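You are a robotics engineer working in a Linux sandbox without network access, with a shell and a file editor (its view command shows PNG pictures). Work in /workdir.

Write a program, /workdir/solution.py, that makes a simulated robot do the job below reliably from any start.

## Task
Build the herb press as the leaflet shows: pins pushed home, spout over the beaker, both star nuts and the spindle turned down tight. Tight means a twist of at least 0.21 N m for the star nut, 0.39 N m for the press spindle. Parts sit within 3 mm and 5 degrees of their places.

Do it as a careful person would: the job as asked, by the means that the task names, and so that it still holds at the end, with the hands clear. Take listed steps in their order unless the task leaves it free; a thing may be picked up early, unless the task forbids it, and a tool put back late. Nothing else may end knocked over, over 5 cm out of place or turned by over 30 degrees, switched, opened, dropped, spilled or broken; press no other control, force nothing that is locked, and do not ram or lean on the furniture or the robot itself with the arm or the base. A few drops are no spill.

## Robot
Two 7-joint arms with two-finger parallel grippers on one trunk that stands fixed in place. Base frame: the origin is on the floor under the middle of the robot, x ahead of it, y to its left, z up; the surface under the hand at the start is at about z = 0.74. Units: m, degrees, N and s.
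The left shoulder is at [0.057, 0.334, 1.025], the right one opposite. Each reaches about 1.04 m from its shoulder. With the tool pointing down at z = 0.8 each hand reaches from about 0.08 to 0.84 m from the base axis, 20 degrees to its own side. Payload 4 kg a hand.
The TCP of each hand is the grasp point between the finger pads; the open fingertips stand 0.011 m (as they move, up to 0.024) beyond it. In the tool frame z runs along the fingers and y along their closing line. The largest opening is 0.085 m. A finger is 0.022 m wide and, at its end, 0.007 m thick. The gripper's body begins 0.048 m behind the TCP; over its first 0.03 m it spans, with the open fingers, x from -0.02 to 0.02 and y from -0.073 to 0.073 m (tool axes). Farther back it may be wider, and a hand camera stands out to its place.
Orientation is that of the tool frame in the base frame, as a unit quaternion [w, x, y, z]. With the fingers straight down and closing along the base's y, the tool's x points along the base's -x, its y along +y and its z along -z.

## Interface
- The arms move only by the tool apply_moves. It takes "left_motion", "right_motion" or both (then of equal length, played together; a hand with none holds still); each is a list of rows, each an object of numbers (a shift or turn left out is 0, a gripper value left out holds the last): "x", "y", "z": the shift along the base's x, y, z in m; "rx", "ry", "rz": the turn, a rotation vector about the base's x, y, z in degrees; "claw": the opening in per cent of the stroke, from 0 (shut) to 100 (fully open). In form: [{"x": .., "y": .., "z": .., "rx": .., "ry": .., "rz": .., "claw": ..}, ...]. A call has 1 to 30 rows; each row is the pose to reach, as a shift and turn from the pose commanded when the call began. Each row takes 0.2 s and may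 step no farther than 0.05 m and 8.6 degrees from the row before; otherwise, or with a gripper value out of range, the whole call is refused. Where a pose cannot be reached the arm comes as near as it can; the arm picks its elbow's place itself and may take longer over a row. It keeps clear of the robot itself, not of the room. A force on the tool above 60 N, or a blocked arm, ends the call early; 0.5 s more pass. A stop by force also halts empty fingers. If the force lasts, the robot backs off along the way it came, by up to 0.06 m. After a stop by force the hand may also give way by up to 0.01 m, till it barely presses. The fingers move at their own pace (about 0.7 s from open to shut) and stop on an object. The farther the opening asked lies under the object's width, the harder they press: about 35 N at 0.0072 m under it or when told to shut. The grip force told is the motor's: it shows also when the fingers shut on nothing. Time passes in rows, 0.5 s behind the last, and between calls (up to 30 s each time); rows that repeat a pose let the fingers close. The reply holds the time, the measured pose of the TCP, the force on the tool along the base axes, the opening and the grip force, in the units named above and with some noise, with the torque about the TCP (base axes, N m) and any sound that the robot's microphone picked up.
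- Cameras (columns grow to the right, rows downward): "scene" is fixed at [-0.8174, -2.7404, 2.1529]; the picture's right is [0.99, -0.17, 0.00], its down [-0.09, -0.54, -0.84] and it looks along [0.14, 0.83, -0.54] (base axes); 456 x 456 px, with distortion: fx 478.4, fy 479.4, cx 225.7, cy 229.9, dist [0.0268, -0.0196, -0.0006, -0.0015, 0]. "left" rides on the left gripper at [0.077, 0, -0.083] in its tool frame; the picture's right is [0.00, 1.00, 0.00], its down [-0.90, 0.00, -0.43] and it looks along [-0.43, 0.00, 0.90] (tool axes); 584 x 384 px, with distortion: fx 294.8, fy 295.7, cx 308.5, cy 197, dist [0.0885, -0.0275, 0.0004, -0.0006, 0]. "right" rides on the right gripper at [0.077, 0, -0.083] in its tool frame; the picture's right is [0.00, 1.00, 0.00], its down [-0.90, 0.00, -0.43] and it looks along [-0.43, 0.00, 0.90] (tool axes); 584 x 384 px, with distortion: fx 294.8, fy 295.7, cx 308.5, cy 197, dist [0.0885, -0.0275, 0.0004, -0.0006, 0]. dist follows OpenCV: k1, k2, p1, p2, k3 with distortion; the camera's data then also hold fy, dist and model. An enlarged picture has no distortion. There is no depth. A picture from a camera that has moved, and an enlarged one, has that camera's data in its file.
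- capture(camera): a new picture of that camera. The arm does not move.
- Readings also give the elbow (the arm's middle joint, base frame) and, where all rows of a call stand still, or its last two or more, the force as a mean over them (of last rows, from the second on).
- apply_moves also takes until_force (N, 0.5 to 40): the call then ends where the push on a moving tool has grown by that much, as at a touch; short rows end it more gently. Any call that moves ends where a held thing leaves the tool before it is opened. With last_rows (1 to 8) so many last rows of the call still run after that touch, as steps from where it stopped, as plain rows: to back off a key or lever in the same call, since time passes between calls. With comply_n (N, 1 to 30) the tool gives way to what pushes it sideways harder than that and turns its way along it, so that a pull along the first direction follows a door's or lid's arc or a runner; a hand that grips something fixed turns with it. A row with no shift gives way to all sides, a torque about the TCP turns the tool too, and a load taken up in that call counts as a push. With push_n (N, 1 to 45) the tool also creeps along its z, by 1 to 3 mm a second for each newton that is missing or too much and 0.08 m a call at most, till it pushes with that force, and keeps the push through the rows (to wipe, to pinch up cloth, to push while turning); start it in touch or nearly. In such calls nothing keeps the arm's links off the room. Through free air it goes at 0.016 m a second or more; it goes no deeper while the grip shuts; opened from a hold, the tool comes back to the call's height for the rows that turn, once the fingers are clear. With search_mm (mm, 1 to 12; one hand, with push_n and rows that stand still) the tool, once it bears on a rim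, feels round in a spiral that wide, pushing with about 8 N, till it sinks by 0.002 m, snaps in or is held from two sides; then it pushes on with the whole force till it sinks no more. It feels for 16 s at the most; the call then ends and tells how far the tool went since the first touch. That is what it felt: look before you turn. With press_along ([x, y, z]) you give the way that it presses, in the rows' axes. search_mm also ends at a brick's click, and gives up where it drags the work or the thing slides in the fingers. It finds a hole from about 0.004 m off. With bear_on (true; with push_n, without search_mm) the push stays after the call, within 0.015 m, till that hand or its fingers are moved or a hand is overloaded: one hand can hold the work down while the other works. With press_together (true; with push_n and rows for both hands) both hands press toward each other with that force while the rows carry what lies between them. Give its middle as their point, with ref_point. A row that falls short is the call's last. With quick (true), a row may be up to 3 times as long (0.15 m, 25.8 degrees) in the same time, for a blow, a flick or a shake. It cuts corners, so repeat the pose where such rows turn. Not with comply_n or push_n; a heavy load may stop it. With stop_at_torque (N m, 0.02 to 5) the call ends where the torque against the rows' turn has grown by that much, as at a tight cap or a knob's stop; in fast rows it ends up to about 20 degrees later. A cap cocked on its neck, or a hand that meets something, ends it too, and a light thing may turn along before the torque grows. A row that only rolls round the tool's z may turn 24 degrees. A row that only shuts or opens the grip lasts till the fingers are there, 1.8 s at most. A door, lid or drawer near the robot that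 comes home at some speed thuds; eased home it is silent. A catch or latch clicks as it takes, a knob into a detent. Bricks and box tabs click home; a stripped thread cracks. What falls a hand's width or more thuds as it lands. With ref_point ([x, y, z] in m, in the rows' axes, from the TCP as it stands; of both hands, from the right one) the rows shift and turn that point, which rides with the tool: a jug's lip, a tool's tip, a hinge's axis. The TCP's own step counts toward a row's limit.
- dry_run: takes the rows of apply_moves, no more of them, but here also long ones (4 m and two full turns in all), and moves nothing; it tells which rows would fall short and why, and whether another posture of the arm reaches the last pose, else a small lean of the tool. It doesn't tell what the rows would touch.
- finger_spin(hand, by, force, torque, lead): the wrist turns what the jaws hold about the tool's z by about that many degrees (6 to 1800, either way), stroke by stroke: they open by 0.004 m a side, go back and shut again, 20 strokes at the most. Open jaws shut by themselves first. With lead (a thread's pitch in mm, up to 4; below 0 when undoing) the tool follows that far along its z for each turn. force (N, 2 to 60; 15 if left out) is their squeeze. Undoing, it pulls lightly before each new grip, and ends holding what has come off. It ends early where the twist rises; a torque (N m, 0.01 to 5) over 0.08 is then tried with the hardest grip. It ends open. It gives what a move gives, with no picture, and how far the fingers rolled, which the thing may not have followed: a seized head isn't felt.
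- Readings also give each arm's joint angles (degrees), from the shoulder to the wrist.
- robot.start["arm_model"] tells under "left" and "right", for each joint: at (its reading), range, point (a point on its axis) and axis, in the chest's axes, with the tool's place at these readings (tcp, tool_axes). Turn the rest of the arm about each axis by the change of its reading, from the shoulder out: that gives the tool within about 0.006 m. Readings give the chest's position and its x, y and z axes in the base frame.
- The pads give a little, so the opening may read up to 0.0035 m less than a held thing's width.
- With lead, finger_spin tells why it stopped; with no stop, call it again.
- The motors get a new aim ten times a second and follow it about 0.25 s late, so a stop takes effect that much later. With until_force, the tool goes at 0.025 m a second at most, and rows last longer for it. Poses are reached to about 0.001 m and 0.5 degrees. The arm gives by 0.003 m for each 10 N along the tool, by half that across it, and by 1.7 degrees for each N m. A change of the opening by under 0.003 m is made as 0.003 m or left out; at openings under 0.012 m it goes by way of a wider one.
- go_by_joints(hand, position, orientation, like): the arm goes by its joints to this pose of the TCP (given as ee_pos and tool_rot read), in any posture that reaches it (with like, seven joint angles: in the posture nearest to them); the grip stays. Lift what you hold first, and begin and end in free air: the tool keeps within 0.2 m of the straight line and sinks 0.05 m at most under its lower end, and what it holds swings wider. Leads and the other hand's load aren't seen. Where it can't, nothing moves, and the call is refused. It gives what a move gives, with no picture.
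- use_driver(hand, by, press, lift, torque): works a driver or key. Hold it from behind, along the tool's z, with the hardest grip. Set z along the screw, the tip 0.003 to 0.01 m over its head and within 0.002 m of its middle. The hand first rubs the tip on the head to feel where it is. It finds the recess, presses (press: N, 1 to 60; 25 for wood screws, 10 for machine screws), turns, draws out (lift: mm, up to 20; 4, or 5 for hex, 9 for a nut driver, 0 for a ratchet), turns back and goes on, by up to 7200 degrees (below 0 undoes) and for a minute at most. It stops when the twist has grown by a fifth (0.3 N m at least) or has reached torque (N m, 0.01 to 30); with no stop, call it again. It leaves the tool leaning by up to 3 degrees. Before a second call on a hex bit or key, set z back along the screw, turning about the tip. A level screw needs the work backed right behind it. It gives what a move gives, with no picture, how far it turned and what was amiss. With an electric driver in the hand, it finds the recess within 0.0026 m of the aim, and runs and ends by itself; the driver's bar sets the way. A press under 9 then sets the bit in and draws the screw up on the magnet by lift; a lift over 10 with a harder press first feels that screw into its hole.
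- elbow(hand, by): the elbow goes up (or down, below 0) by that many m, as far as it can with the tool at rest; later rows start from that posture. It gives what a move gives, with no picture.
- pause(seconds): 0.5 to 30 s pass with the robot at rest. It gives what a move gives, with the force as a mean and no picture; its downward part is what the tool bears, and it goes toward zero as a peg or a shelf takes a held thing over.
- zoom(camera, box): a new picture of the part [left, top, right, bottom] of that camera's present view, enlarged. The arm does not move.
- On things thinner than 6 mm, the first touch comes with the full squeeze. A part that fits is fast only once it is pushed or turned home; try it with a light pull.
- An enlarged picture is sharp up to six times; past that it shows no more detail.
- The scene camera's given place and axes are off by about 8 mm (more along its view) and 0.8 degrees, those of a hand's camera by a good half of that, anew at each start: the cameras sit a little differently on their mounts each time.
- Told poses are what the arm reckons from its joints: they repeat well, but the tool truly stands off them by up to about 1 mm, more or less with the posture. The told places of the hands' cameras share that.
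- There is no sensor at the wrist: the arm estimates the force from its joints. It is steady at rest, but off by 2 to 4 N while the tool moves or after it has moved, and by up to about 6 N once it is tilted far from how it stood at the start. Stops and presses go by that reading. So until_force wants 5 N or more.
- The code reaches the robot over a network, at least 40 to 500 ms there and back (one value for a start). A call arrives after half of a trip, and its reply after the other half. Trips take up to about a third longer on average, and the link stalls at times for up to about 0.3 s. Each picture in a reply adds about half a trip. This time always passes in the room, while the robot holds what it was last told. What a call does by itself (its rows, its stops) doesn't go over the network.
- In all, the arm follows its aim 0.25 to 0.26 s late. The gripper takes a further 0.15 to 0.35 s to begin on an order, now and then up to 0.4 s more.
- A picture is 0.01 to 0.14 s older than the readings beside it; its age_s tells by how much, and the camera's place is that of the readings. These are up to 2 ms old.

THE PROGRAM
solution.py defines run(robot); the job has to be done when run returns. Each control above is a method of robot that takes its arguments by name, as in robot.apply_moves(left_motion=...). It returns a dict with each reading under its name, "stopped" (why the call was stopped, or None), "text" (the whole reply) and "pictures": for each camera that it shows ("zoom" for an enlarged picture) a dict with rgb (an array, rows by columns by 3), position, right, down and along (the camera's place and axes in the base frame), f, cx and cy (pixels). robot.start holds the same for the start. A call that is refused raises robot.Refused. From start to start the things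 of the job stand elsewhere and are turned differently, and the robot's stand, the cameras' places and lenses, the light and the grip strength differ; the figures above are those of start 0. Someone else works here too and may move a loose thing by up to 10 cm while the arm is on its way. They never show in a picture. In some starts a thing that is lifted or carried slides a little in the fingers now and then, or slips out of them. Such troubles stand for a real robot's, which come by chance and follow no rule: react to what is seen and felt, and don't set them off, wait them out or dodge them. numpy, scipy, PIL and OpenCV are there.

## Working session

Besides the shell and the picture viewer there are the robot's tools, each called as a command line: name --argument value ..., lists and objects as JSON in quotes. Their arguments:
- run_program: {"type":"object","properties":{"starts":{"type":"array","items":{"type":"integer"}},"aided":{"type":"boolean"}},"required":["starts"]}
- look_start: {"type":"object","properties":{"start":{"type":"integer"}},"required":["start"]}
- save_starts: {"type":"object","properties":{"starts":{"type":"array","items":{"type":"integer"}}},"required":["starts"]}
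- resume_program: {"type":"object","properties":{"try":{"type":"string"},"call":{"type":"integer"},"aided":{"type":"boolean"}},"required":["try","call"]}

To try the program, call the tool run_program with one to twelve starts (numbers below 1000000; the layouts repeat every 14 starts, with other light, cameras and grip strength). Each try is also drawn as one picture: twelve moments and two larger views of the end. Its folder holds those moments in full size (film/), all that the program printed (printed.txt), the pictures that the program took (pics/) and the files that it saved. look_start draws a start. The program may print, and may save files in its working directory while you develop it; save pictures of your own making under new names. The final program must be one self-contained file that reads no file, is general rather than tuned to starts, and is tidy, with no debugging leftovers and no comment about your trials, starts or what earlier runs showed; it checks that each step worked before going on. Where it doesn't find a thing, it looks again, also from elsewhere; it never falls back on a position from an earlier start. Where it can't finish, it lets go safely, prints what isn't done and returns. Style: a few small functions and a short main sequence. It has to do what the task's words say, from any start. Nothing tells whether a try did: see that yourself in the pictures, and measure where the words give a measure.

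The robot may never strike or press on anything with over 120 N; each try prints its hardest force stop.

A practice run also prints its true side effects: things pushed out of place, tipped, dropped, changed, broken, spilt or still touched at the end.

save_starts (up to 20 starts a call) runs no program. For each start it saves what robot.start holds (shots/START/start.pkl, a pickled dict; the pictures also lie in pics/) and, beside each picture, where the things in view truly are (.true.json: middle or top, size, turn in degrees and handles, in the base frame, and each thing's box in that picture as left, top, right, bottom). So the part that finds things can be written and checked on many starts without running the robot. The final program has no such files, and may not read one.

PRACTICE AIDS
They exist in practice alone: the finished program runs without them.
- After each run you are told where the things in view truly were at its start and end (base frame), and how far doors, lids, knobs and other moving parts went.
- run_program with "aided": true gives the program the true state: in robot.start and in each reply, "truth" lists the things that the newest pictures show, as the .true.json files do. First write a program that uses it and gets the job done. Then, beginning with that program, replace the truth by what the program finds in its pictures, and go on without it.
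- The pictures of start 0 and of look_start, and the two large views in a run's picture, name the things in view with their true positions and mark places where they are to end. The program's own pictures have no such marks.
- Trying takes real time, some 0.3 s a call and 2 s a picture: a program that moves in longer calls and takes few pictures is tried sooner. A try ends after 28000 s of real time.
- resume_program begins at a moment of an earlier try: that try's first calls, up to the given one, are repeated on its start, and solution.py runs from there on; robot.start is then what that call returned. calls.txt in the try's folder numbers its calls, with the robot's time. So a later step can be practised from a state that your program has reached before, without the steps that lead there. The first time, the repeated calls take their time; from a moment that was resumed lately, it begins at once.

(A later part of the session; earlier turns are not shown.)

View /workdir/v/starts0.png

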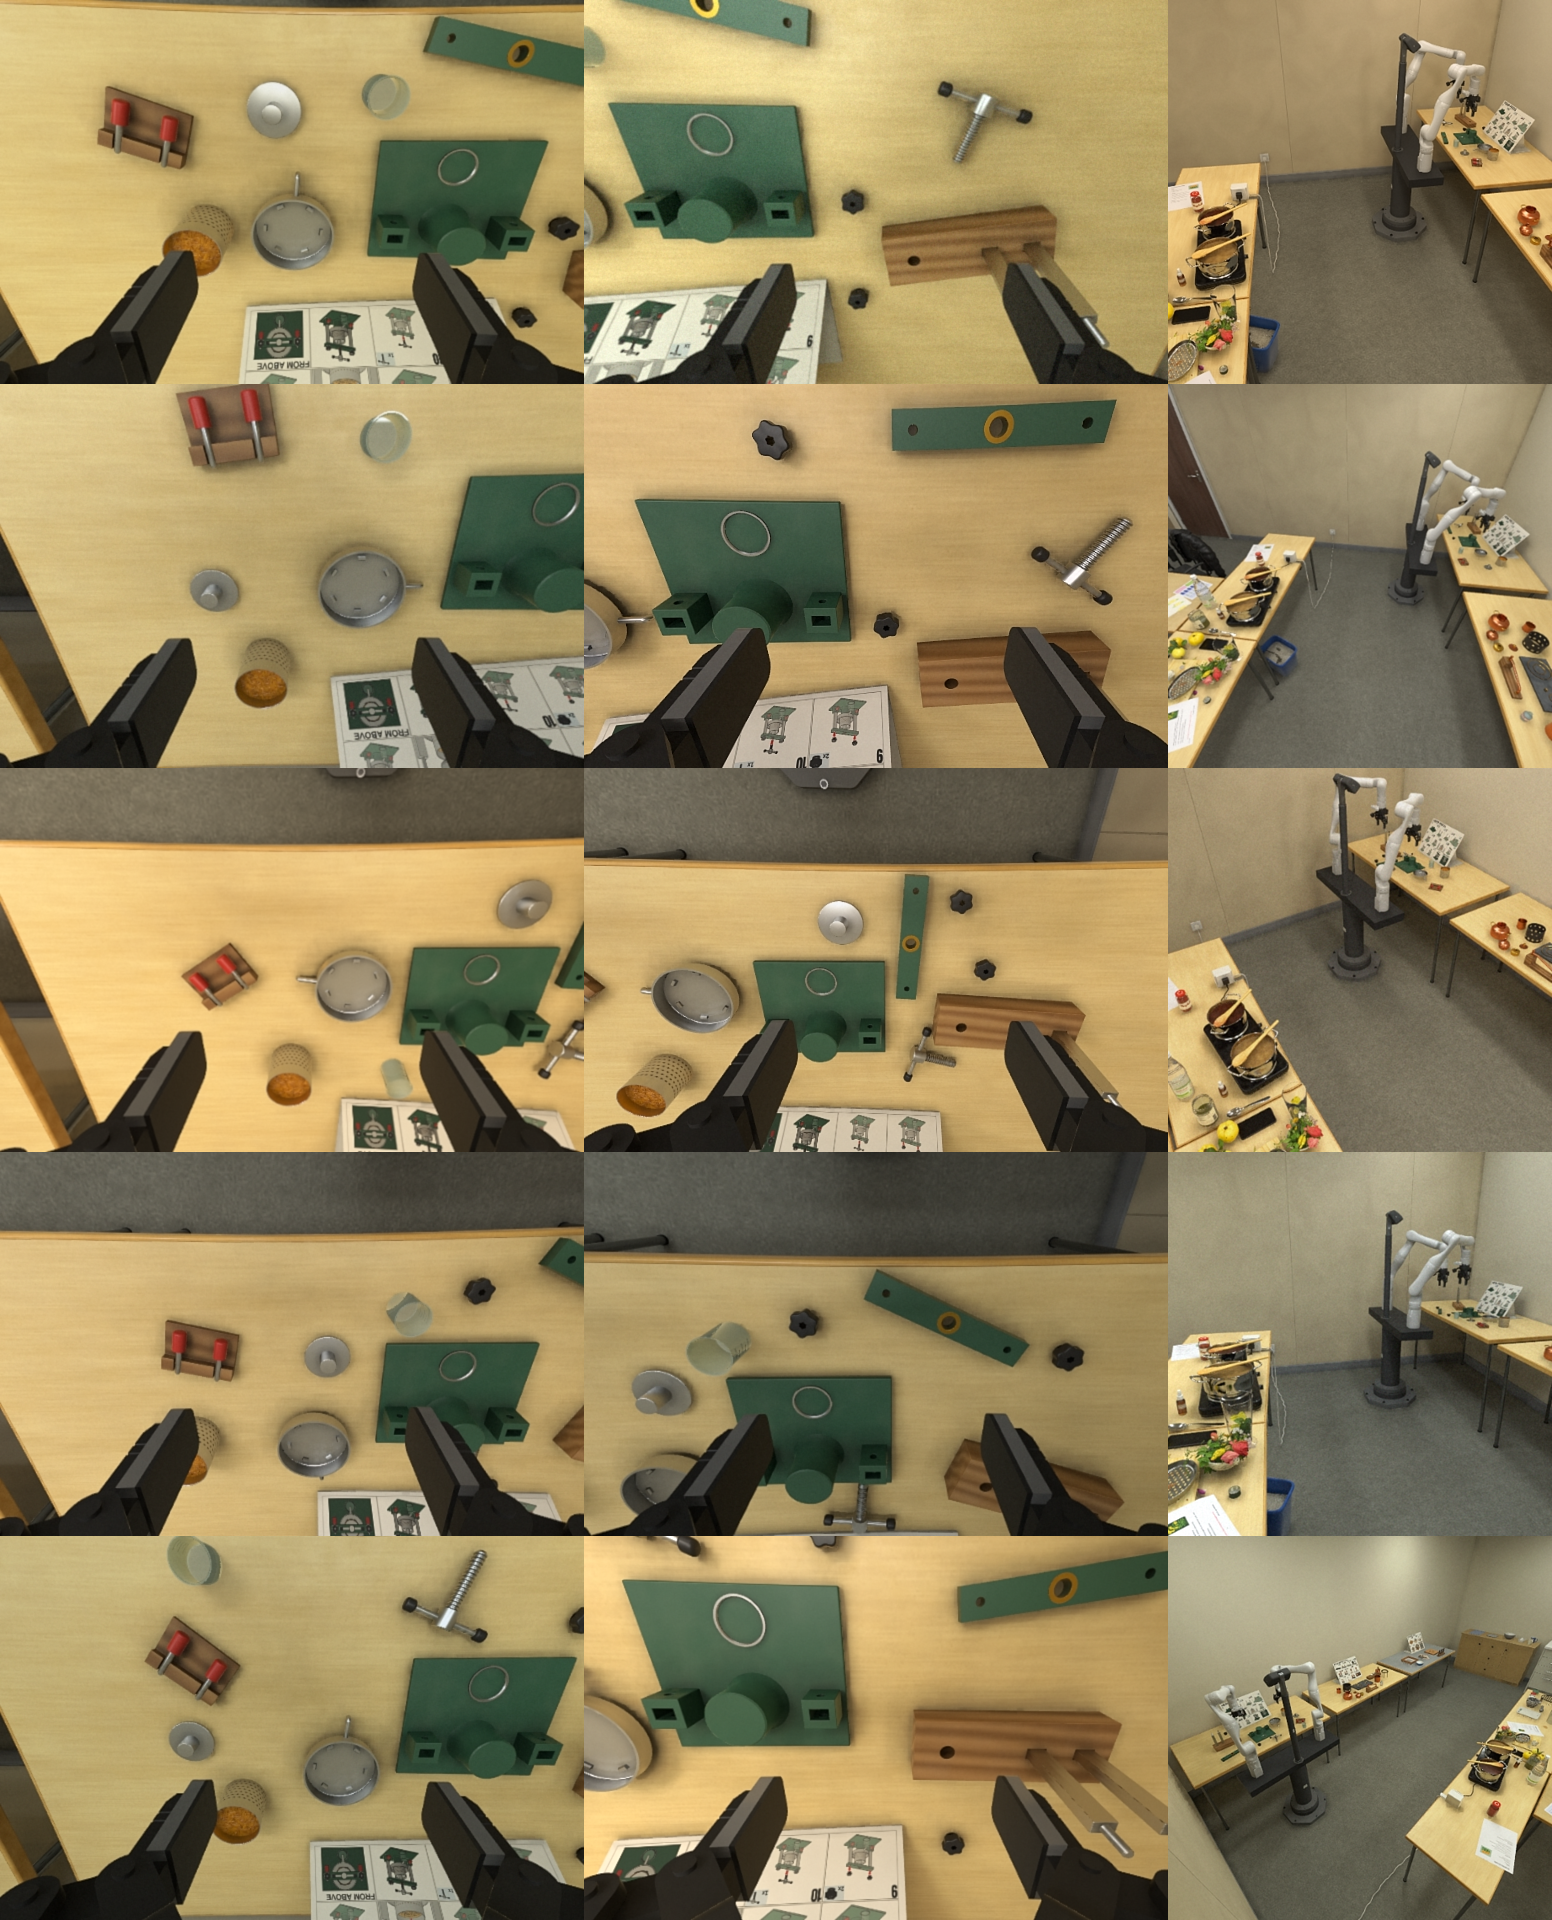

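View /workdir/v/starts1.png

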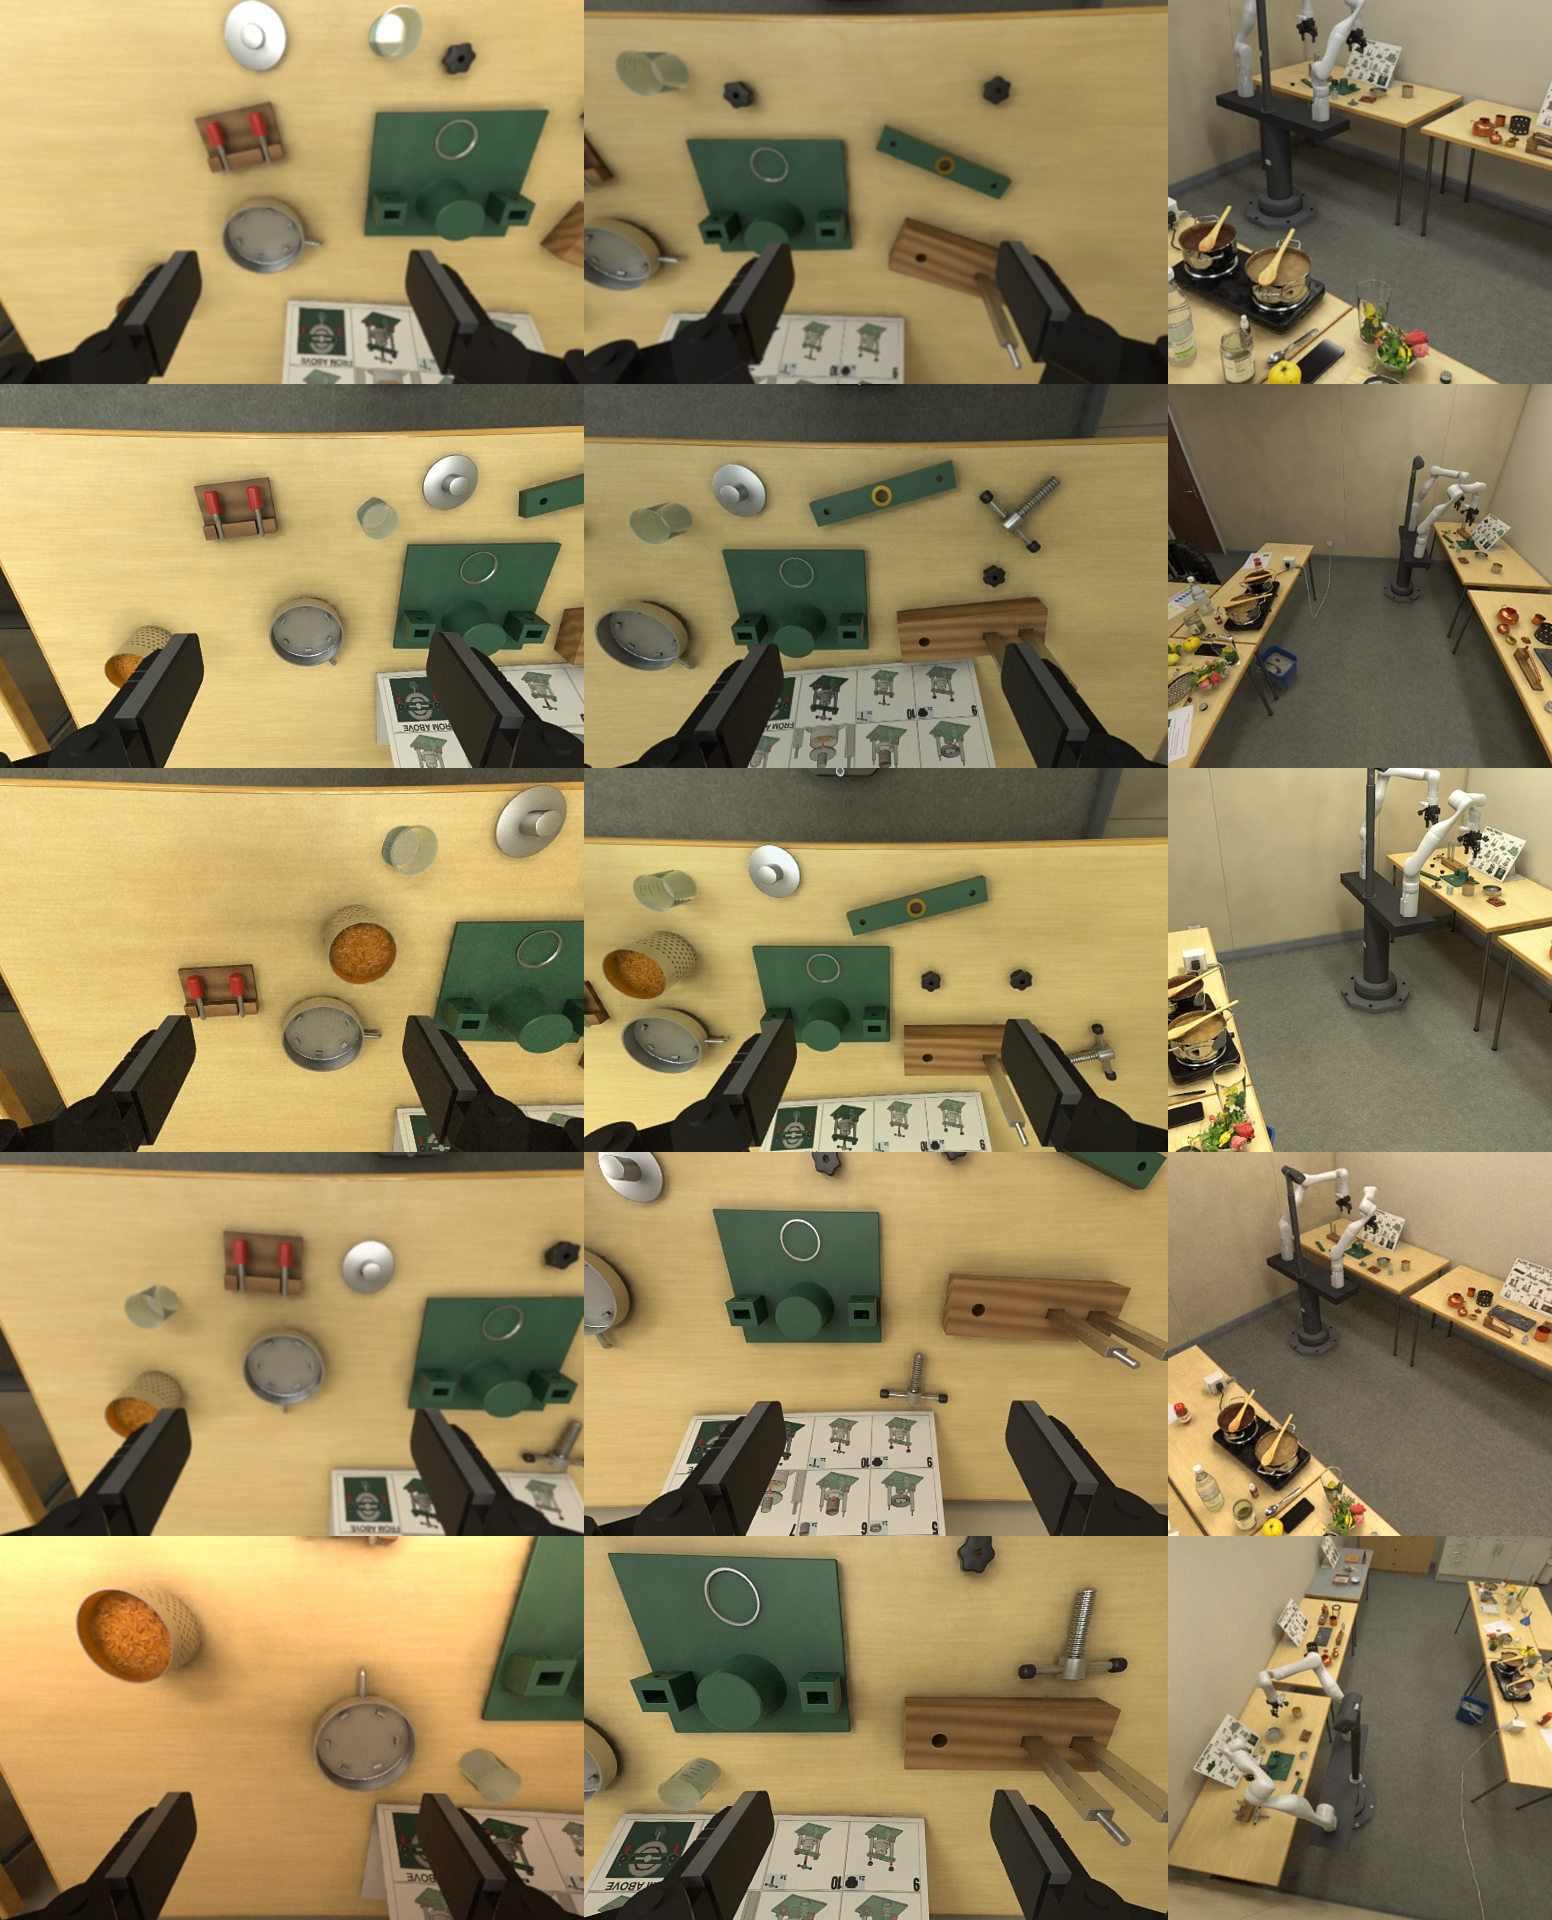

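View /workdir/v/starts2.png

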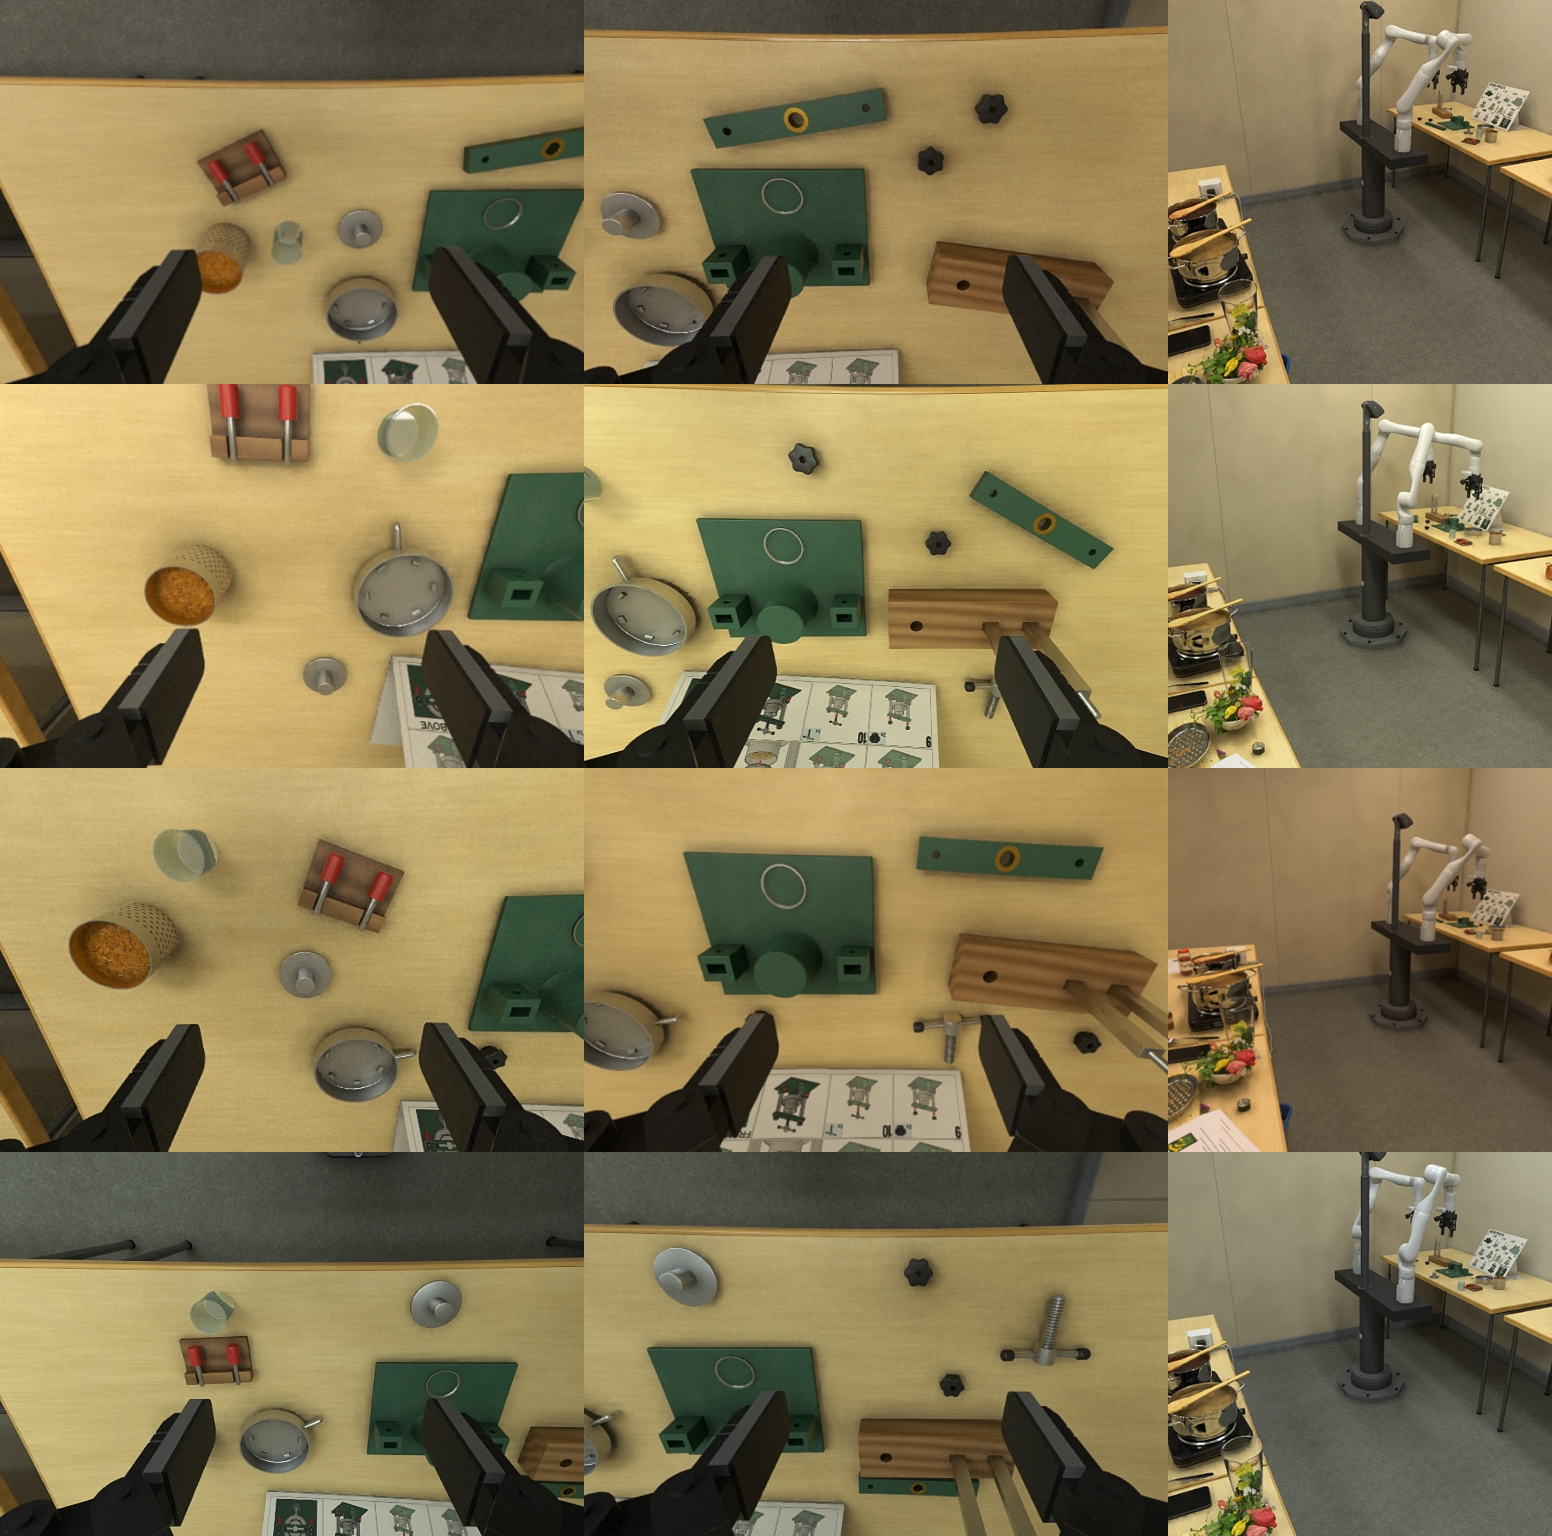

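look_start --start 5

```text
time: 0.0
left_ee_pos: [0.4418, 0.1267, 1.0647]
left_tool_rot: [0.0, 0.0, 1.0, 0.001]
left_force: [0.0, 0.0, 0.0]
left_moment: [0.0, 0.0, 0.0]
left_gripper_width: 0.0853
left_finger_force: 0.0
left_joint angles: [6.3, 19.9, -31.3, 81.8, 10.4, 81.2, 142.3]
left_elbow: [0.2001, 0.321, 1.422]
right_ee_pos: [0.4853, -0.2437, 1.0478]
right_tool_rot: [0.001, 0.0, 1.0, 0.0]
right_force: [0.0, 0.0, 0.0]
right_moment: [0.0, 0.0, 0.0]
right_gripper_width: 0.0853
right_finger_force: 0.1
right_joint angles: [-27.8, 29.7, -63.6, 83.7, 26.6, 82.8, 143.9]
right_elbow: [0.236, -0.4332, 1.3931]
chest position: [-0.0001, 0.0002, 1.0246]
chest axes: [[1.0, 0.0004, 0.0], [-0.0004, 1.0, 0.0], [0.0, 0.0, 1.0]]
pictures: runs/002_start5/pics/000_scene.png, runs/002_start5/pics/000_right.png, runs/002_start5/pics/000_left.png
```

```bash
cd /workdir; cat > solution.py <<'EOF'
import numpy as np, pickle
from scipy.spatial.transform import Rotation as R
from PIL import Image
def rot(q): return R.from_quat([q[1],q[2],q[3],q[0]])
class H:
    def __init__(s,robot,n):
        s.r=robot;s.n=n;s.p=np.array(robot.start[n+'_ee_pos']);s.R=rot(robot.start[n+'_tool_rot'])
    def go(s,p,Rn=None,**k):
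        Rn=Rn or s.R
        d=np.array(p)-s.p; rv=(Rn*s.R.inv()).as_rotvec(degrees=True)
        n=int(max(1,np.ceil(np.linalg.norm(d)/.04),np.ceil(np.linalg.norm(rv)/8)))
        rows=[dict(zip(['x','y','z','rx','ry','rz'],map(float,np.r_[d,rv]*(i+1)/n))) for i in range(n)]
        o=s.r.apply_moves(**{s.n+'_motion':rows},**k); s.p=np.array(p);s.R=Rn
        return o
def run(robot):
    print([m for m in dir(robot)])
    print(robot.start.keys())
    print(robot.start.get('truth'))
    r=H(robot,'right'); l=H(robot,'left')
    D=r.R
    o=l.go([.45,.45,1.1])
    print(o.keys(), o['text'], o['pictures'].keys())
    Rn=R.from_euler('y',-30,degrees=True)*D
    o=r.go([.62,.07,1.03],Rn)
    print(o['text'])
    o=robot.capture(camera='right')
    print(o.keys(), o['text'])
    for box in ([100,0,300,200],[300,0,500,200],[100,130,300,330],[300,130,500,330]):
        o=robot.zoom(camera='right',box=box)
        print(o['text'],{k:(v.shape if k=='rgb' else v) for k,v in o['pictures']['zoom'].items()})
EOF
```

```text
(no output)
```

run_program --starts '[0]' --aided true

```text
start 0: the program ran to its end; ended at 8 s after 7 calls; force stops 0; side effects: none; picture: runs/003_start0/film.png
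truly, at the start (base frame, m): steel upright middle [0.653, 0.509, 0.838], turned -81.0 degrees; locking pin middle [0.478, -0.28, 0.757], turned -109.0 degrees; steel upright middle [0.662, 0.455, 0.838], turned -81.0 degrees; locking pin middle [0.46, -0.333, 0.757], turned -109.0 degrees; small beaker middle [0.415, -0.012, 0.765], turned 7.0 degrees; juice pan middle [0.591, -0.12, 0.756], turned -95.0 degrees; perforated basket middle [0.611, -0.25, 0.775], turned 106.0 degrees; pressure plate middle [0.438, -0.144, 0.756], turned -110.0 degrees; press crossbar middle [0.374, 0.134, 0.748], turned -102.0 degrees; star nut middle [0.599, 0.266, 0.75], turned -150.0 degrees; star nut middle [0.773, 0.265, 0.75], turned 130.0 degrees; press spindle middle [0.502, 0.419, 0.751], turned -108.0 degrees; drilled rest middle [0.666, 0.425, 0.76], turned -81.0 degrees; herb press base middle [0.565, 0.1, 0.774], turned -90.0 degrees; pin cradle middle [0.464, -0.305, 0.749], turned -109.0 degrees
truly, at the end (base frame, m): steel upright middle [0.653, 0.509, 0.838], turned -81.0 degrees; locking pin middle [0.478, -0.28, 0.757], turned -109.0 degrees; steel upright middle [0.662, 0.455, 0.838], turned -81.0 degrees; locking pin middle [0.46, -0.333, 0.757], turned -109.0 degrees; small beaker middle [0.415, -0.012, 0.765], turned 7.0 degrees; juice pan middle [0.591, -0.12, 0.756], turned -95.0 degrees; perforated basket middle [0.611, -0.25, 0.775], turned 106.0 degrees; pressure plate middle [0.438, -0.144, 0.756], turned -110.0 degrees; press crossbar middle [0.374, 0.134, 0.748], turned -102.0 degrees; star nut middle [0.599, 0.266, 0.75], turned -150.0 degrees; star nut middle [0.773, 0.265, 0.75], turned 130.0 degrees; press spindle middle [0.502, 0.419,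 0.751], turned -108.0 degrees; herb press base middle [0.565, 0.1, 0.774], turned -90.0 degrees; leaflet middle [0.85, 0.012, 0.873], turned -86.0 degrees; drilled rest middle [0.666, 0.425, 0.76], turned -81.0 degrees
 [-0.001, 0.0, 1.0, 0.0]
right_force: [0.4, 0.7, -0.9]
right_moment: [-0.04, 0.06, -0.01]
right_gripper_width: 0.0852
right_finger_force: 0.0
right_joint angles: [9.7, 22.9, -31.2, 80.4, 11.8, 80.0, 139.0]
right_elbow: [0.22, -0.3091, 1.414]
left joints allow a turn about the tool's z of: [30.0, -360.0]
chest position: [-0.0001, 0.0, 1.0248]
chest axes: [[1.0, 0.0, 0.0], [0.0, 1.0, 0.0], [0.0, 0.0, 1.0]] dict_keys([])
time: 4.7
left_ee_pos: [0.4503, 0.4495, 1.1001]
left_tool_rot: [0.0, 0.0, 1.0, 0.0]
left_force: [0.5, 0.0, -0.3]
left_moment: [0.05, 0.17, 0.03]
left_gripper_width: 0.0852
left_finger_force: 0.1
left_joint angles: [-63.1, 29.9, -77.6, 80.1, 29.2, 92.5, 168.7]
left_elbow: [0.1431, 0.517, 1.3931]
right_ee_pos: [0.6205, 0.069, 1.0303]
right_tool_rot: [0.258, -0.001, 0.966, -0.001]
right_force: [0.9, 1.3, -0.6]
right_moment: [-0.2, 0.03, -0.09]
right_gripper_width: 0.0852
right_finger_force: 0.1
right_joint angles: [34.6, 40.0, -20.7, 61.5, 39.6, 64.1, 119.0]
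right_elbow: [0.2841, -0.1818, 1.3488]
right joints allow a turn about the tool's z of: [340.0, -60.0]
chest position: [-0.0001, 0.0, 1.0248]
chest axes: [[1.0, 0.0, 0.0], [0.0, 1.0, 0.0], [0.0, 0.0, 1.0]]
dict_keys(['stopped', 'text', 'taken', 'truth', 'pictures']) taken
1.99 times; it has an f, cx and cy of its own {'position': array([0.5119, 0.0687, 1.064 ]), 'right': array([-1.0e-04,  1.0e+00, -1.3e-03]), 'down': array([0.5694, 0.0012, 0.8221]), 'along': array([ 8.220e-01, -7.000e-04, -5.694e-01]), 'f': 587.0, 'cx': 500.3, 'cy': 379.0, 'age_s': 0.036, 'rgb': (385, 584, 3)}
1.99 times; it has an f, cx and cy of its own {'position': array([0.5119, 0.0687, 1.064 ]), 'right': array([-2.0e-04,  1.0e+00, -1.4e-03]), 'down': array([0.5695, 0.0012, 0.8221]), 'along': array([ 8.220e-01, -6.000e-04, -5.695e-01]), 'f': 587.0, 'cx': 115.2, 'cy': 379.0, 'age_s': 0.026, 'rgb': (385, 584, 3)}
1.96 times; it has an f, cx and cy of its own {'position': array([0.5119, 0.0687, 1.064 ]), 'right': array([-1.0e-04,  1.0e+00, -1.4e-03]), 'down': array([0.5694, 0.0012, 0.8221]), 'along': array([ 8.220e-01, -7.000e-04, -5.694e-01]), 'f': 576.5, 'cx': 496.6, 'cy': 130.0, 'age_s': 0.04, 'rgb': (385, 584, 3)}
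1.96 times; it has an f, cx and cy of its own {'position': array([0.5119, 0.0687, 1.064 ]), 'right': array([-2.0e-04,  1.0e+00, -1.3e-03]), 'down': array([0.5694, 0.0012, 0.8221]), 'along': array([ 8.220e-01, -6.000e-04, -5.694e-01]), 'f': 576.5, 'cx': 118.5, 'cy': 130.0, 'age_s': 0.047, 'rgb': (385, 584, 3)}
```

```bash
cd /workdir; ls -R runs/003_start0; cat runs/003_start0/calls.txt; head -c 3000 runs/003_start0/printed.txt
```

```text
runs/003_start0:
calls.txt
film
film.png
pics
printed.txt
solution.py

runs/003_start0/film:
00_0s.png
01_0s.png
02_0s.png
03_5s.png
04_5s.png
05_5s.png
06_5s.png
07_5s.png
08_5s.png
09_8s.png
10_8s.png
11_8s.png

runs/003_start0/pics:
000_left.json
000_left.png
000_right.json
000_right.png
000_scene.json
000_scene.png
003_right.json
003_right.png
005_zoom.json
005_zoom.png
006_zoom.json
006_zoom.png
007_zoom.json
007_zoom.png
008_zoom.json
008_zoom.png
1 1.6 s apply_moves
2 4.7 s apply_moves
3 5.1 s capture
4 5.9 s zoom
5 6.5 s zoom
6 7.1 s zoom
7 7.7 s zoom
['Refused', '__class__', '__copy__', '__deepcopy__', '__delattr__', '__dict__', '__dir__', '__doc__', '__eq__', '__firstlineno__', '__format__', '__ge__', '__getattr__', '__getattribute__', '__getstate__', '__gt__', '__hash__', '__init__', '__init_subclass__', '__le__', '__lt__', '__module__', '__ne__', '__new__', '__reduce__', '__reduce_ex__', '__repr__', '__setattr__', '__sizeof__', '__static_attributes__', '__str__', '__subclasshook__', '__weakref__', '_answer', '_n', 'start']
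dict_keys(['stopped', 'text', 'time', 'left_ee_pos', 'left_tool_rot', 'left_force', 'left_moment', 'left_gripper_width', 'left_finger_force', 'left_joint angles', 'left_elbow', 'right_ee_pos', 'right_tool_rot', 'right_force', 'right_moment', 'right_gripper_width', 'right_finger_force', 'right_joint angles', 'right_elbow', 'chest position', 'chest axes', 'truth', 'pictures', 'arm_model'])
[{'name': 'steel upright', 'centre': [0.653, 0.509, 0.838], 'size': [0.02, 0.012, 0.18], 'yaw': -81.0, 'tilt': 0, 'foot_top_z': [0.748, 0.928]}, {'name': 'locking pin', 'centre': [0.478, -0.28, 0.757], 'size': [0.018, 0.018, 0.068], 'yaw': -109.0, 'tilt': 90, 'foot_top_z': [0.747, 0.767]}, {'name': 'steel upright', 'centre': [0.662, 0.455, 0.838], 'size': [0.02, 0.012, 0.18], 'yaw': -81.0, 'tilt': 0, 'foot_top_z': [0.748, 0.928]}, {'name': 'locking pin', 'centre': [0.46, -0.333, 0.757], 'size': [0.018, 0.018, 0.068], 'yaw': -109.0, 'tilt': 90, 'foot_top_z': [0.747, 0.767]}, {'name': 'small beaker', 'centre': [0.415, -0.012, 0.765], 'size': [0.043, 0.043, 0.051], 'yaw': 7.0, 'tilt': 0, 'foot_top_z': [0.74, 0.791]}, {'name': 'juice pan', 'centre': [0.591, -0.12, 0.756], 'size': [0.117, 0.15, 0.033], 'yaw': -95.0, 'tilt': 0, 'foot_top_z': [0.74, 0.773]}, {'name': 'perforated basket', 'centre': [0.611, -0.25, 0.775], 'size': [0.076, 0.076, 0.07], 'yaw': 106.0, 'tilt': 0, 'foot_top_z': [0.74, 0.81]}, {'name': 'pressure plate', 'centre': [0.438, -0.144, 0.756], 'size': [0.069, 0.069, 0.032], 'yaw': -110.0, 'tilt': 0, 'foot_top_z': [0.74, 0.772]}, {'name': 'press crossbar', 'centre': [0.374, 0.134, 0.748], 'size': [0.2, 0.034, 0.016], 'yaw': -102.0, 'tilt': 0, 'foot_top_z': [0.74, 0.756]}, {'name': 'star nut', 'centre': [0.599, 0.266, 0.75], 'size': [0.033, 0.029, 0.02], 'yaw': -150.0, 'tilt':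 0, 'foot_top_z': [0.74, 0.76]}, {'name': 'star nut', 'centre': [0.773, 0.265, 0.75], 'size': [0.033, 0.029, 0.02], 'yaw': 130.0, 'tilt': 0, 'foot_top_z': [0.74, 0.76]}, {'name': 'press spindle', 'centre': [0.502, 0.419, 0.751], 'size': [0.116, 0.026, 0.089], 'yaw': -108.0, 'tilt': 85, 'foot_top_z': [0.735, 0.768]}, {'name': 'drilled rest', 'centre': [0.666, 0.425, 0.76], 'size': [0.23, 0.08, 0.04], 'yaw': -81.0, 'tilt': 0, 'foot_top_z': [0.74, 0.78]}, {'name': 'herb press base', 'centre': [0.565, 0.1, 0.774], 'size': [0.21, 0.185, 0.068], 'yaw': -90.0, 'tilt': 0, 'foot_top_z': [0.74, 0.808]}, {'name': 'pin cradle', 'centre': [0.464, -0.305, 0.749], 'size': [0.1, 0.071, 0.019], 'yaw': -109.0, 'tilt': 0, 'f
```

View /workdir/runs/003_start0/film.png

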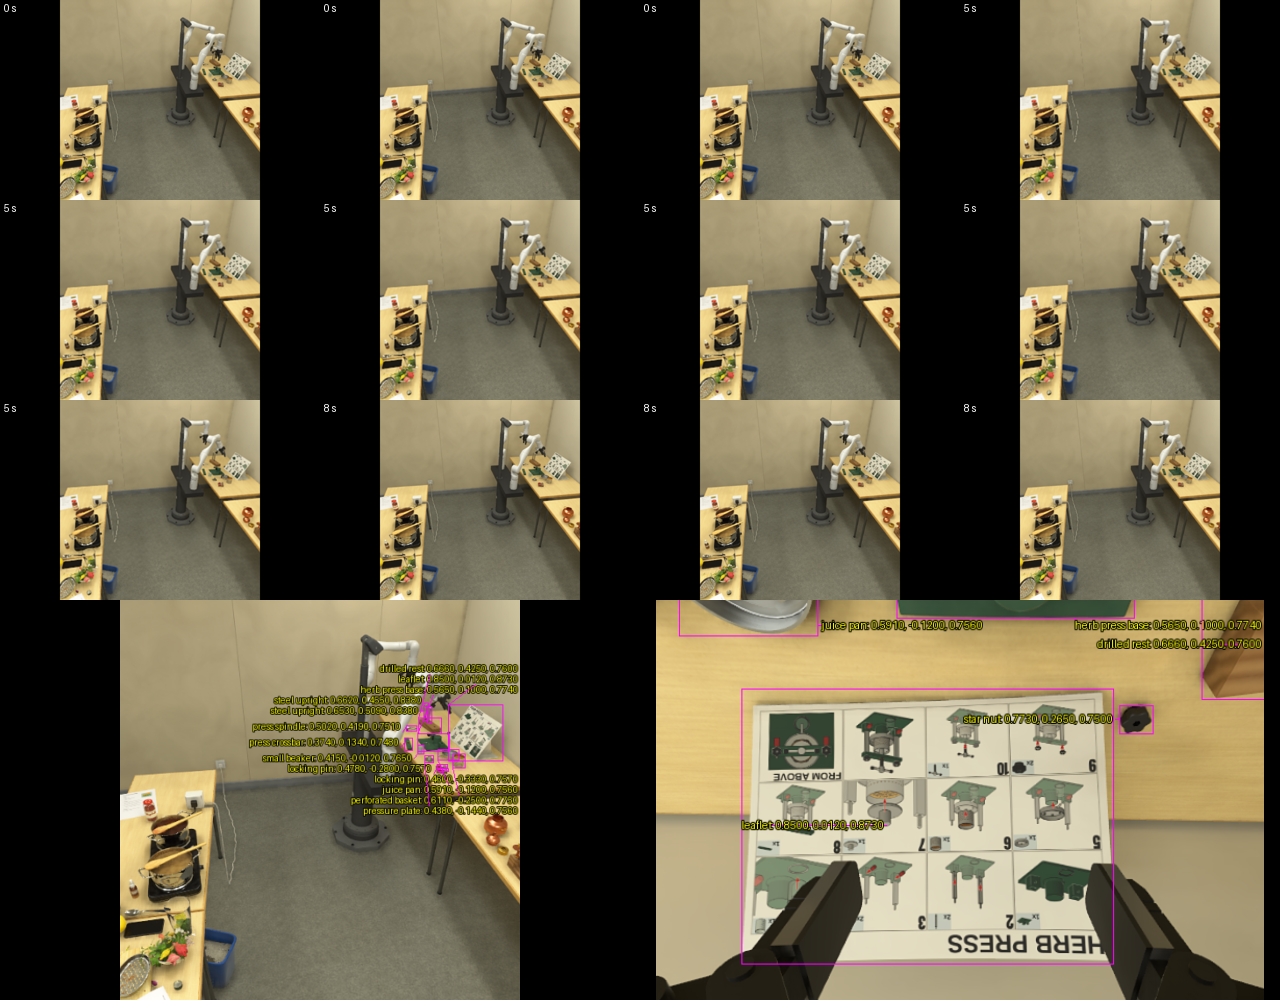

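```bash
cd /workdir; cat > hdr.py <<'EOF'
import numpy as np, pickle
from scipy.spatial.transform import Rotation as R
from PIL import Image
def rot(q): return R.from_quat([q[1],q[2],q[3],q[0]])
DOWN=rot([0,0,1,0])
class H:
    def __init__(s,robot,n):
        s.r=robot;s.n=n;s.p=np.array(robot.start[n+'_ee_pos']);s.R=rot(robot.start[n+'_tool_rot'])
    def go(s,p,Rn=None,claw=None,**k):
        Rn=s.R if Rn is None else Rn
        d=np.array(p)-s.p; rv=(Rn*s.R.inv()).as_rotvec(degrees=True)
        n=int(max(1,np.ceil(np.linalg.norm(d)/.04),np.ceil(np.linalg.norm(rv)/8)))
        rows=[dict(zip(['x','y','z','rx','ry','rz'],map(float,np.r_[d,rv]*(i+1)/n))) for i in range(n)]
        if claw is not None:
            for r in rows: r['claw']=claw
        o=s.r.apply_moves(**{s.n+'_motion':rows},**k); s.p=np.array(p,float);s.R=Rn
        if o['stopped']: print('STOP',o['text'])
        return o
def proj(pic,P):
    d=np.array(P)-pic['position']; z=d@pic['along']
    return np.array([pic['cx']+pic['f']*(d@pic['right'])/z, pic['cy']+pic['f']*(d@pic['down'])/z])
def save(pic,name):
    pickle.dump(pic,open(name+'.pkl','wb'))
EOF
cat hdr.py > solution.py; cat >> solution.py <<'EOF'
def run(robot):
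    r=H(robot,'right'); l=H(robot,'left')
    o=l.go([.45,.45,1.1])
    Rn=R.from_euler('y',-45,degrees=True)*DOWN
    o=r.go([.66,.02,1.05],Rn)
    o=robot.capture(camera='right')
    p=o['pictures']['right']
    yaw=np.radians(-86); ex=np.array([np.cos(yaw),np.sin(yaw),0]); ey=np.array([-np.sin(yaw),np.cos(yaw),0])
    c=np.array([.85,.012,.873]); up=ey*.15+np.array([0,0,.265])
    for j in (0.25,-.04,-.33):
        for i in (-1.5,-.5,.5,1.5):
            u,v=proj(p,c+ex*i*.1+up*j)
            robot.zoom(camera='right',box=[int(u-66),int(v-44),int(u+66),int(v+44)])
EOF
```

```text
(no output)
```

run_program --starts '[0]' --aided true

```text
start 0: the program crashed; ended at 12 s after 12 calls; force stops 0; side effects: none; picture: runs/004_start0/film.png
truly, at the start (base frame, m): steel upright middle [0.653, 0.509, 0.838], turned -81.0 degrees; locking pin middle [0.478, -0.28, 0.757], turned -109.0 degrees; steel upright middle [0.662, 0.455, 0.838], turned -81.0 degrees; locking pin middle [0.46, -0.333, 0.757], turned -109.0 degrees; small beaker middle [0.415, -0.012, 0.765], turned 7.0 degrees; juice pan middle [0.591, -0.12, 0.756], turned -95.0 degrees; perforated basket middle [0.611, -0.25, 0.775], turned 106.0 degrees; pressure plate middle [0.438, -0.144, 0.756], turned -110.0 degrees; press crossbar middle [0.374, 0.134, 0.748], turned -102.0 degrees; star nut middle [0.599, 0.266, 0.75], turned -150.0 degrees; star nut middle [0.773, 0.265, 0.75], turned 130.0 degrees; press spindle middle [0.502, 0.419, 0.751], turned -108.0 degrees; drilled rest middle [0.666, 0.425, 0.76], turned -81.0 degrees; herb press base middle [0.565, 0.1, 0.774], turned -90.0 degrees; pin cradle middle [0.464, -0.305, 0.749], turned -109.0 degrees
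truly, at the end (base frame, m): steel upright middle [0.653, 0.509, 0.838], turned -81.0 degrees; locking pin middle [0.478, -0.28, 0.757], turned -109.0 degrees; steel upright middle [0.662, 0.455, 0.838], turned -81.0 degrees; locking pin middle [0.46, -0.333, 0.757], turned -109.0 degrees; small beaker middle [0.415, -0.012, 0.765], turned 7.0 degrees; juice pan middle [0.591, -0.12, 0.756], turned -95.0 degrees; perforated basket middle [0.611, -0.25, 0.775], turned 106.0 degrees; pressure plate middle [0.438, -0.144, 0.756], turned -110.0 degrees; press crossbar middle [0.374, 0.134, 0.748], turned -102.0 degrees; star nut middle [0.599, 0.266, 0.75], turned -150.0 degrees; star nut middle [0.773, 0.265, 0.75], turned 130.0 degrees; press spindle middle [0.502, 0.419, 0.751], turned -108.0 degrees; leaflet middle [0.85, 0.012, 0.873], turned -86.0 degrees; herb press base middle [0.565, 0.1, 0.774], turned -90.0 degrees; drilled rest middle [0.666, 0.425, 0.76], turned -81.0 degrees
Traceback (most recent call last):
  File "solution.py", line 36, in run
    robot.zoom(camera='right',box=[int(u-66),int(v-44),int(u+66),int(v+44)])
    ~~~~~~~~~~^^^^^^^^^^^^^^^^^^^^^^^^^^^^^^^^^^^^^^^^^^^^^^^^^^^^^^^^^^^^^^
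Refused: -6 is not a number from 0 to 384
```

```bash
cd /workdir; ls runs/004_start0/pics; python3 -c "
from PIL import Image
import glob
fs=sorted(glob.glob('runs/004_start0/pics/*zoom.png'))
im=Image.new('RGB',(584*3,385*3))
order=[3,2,1,0,7,6,5,4]
for i,k in enumerate(order):
    im.paste(Image.open(fs[k]).rotate(180),(584*(i%3),385*(i//3)))
im.paste(Image.open('runs/004_start0/pics/003_right.png').rotate(180),(584*2,385*2))
im.save('v/a.png')
"
```

```text
000_left.json
000_left.png
000_right.json
000_right.png
000_scene.json
000_scene.png
004_right.json
004_right.png
005_zoom.json
005_zoom.png
006_zoom.json
006_zoom.png
007_zoom.json
007_zoom.png
008_zoom.json
008_zoom.png
009_zoom.json
009_zoom.png
010_zoom.json
010_zoom.png
011_zoom.json
011_zoom.png
012_zoom.json
012_zoom.pngTraceback (most recent call last):
  File "<string>", line 9, in <module>
    im.paste(Image.open('runs/004_start0/pics/003_right.png').rotate(180),(584*2,385*2))
             ~~~~~~~~~~^^^^^^^^^^^^^^^^^^^^^^^^^^^^^^^^^^^^^^
    fp = builtins.open(filename, "rb")
FileNotFoundError: [Errno 2] No such file or directory: 'runs/004_start0/pics/003_right.png'
```

View /workdir/v/a.png

```text
The path /workdir/v/a.png does not exist. Please provide a valid path.
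```

```bash
cd /workdir; python3 -c "
from PIL import Image
import glob
fs=sorted(glob.glob('runs/004_start0/pics/*zoom.png'))
im=Image.new('RGB',(584*3,385*3))
order=[3,2,1,0,7,6,5,4]
for i,k in enumerate(order):
    im.paste(Image.open(fs[k]).rotate(180),(584*(i%3),385*(i//3)))
im.paste(Image.open('runs/004_start0/pics/004_right.png').rotate(180),(584*2,385*2))
im.save('v/a.png')
"
```

```text
(no output)
```

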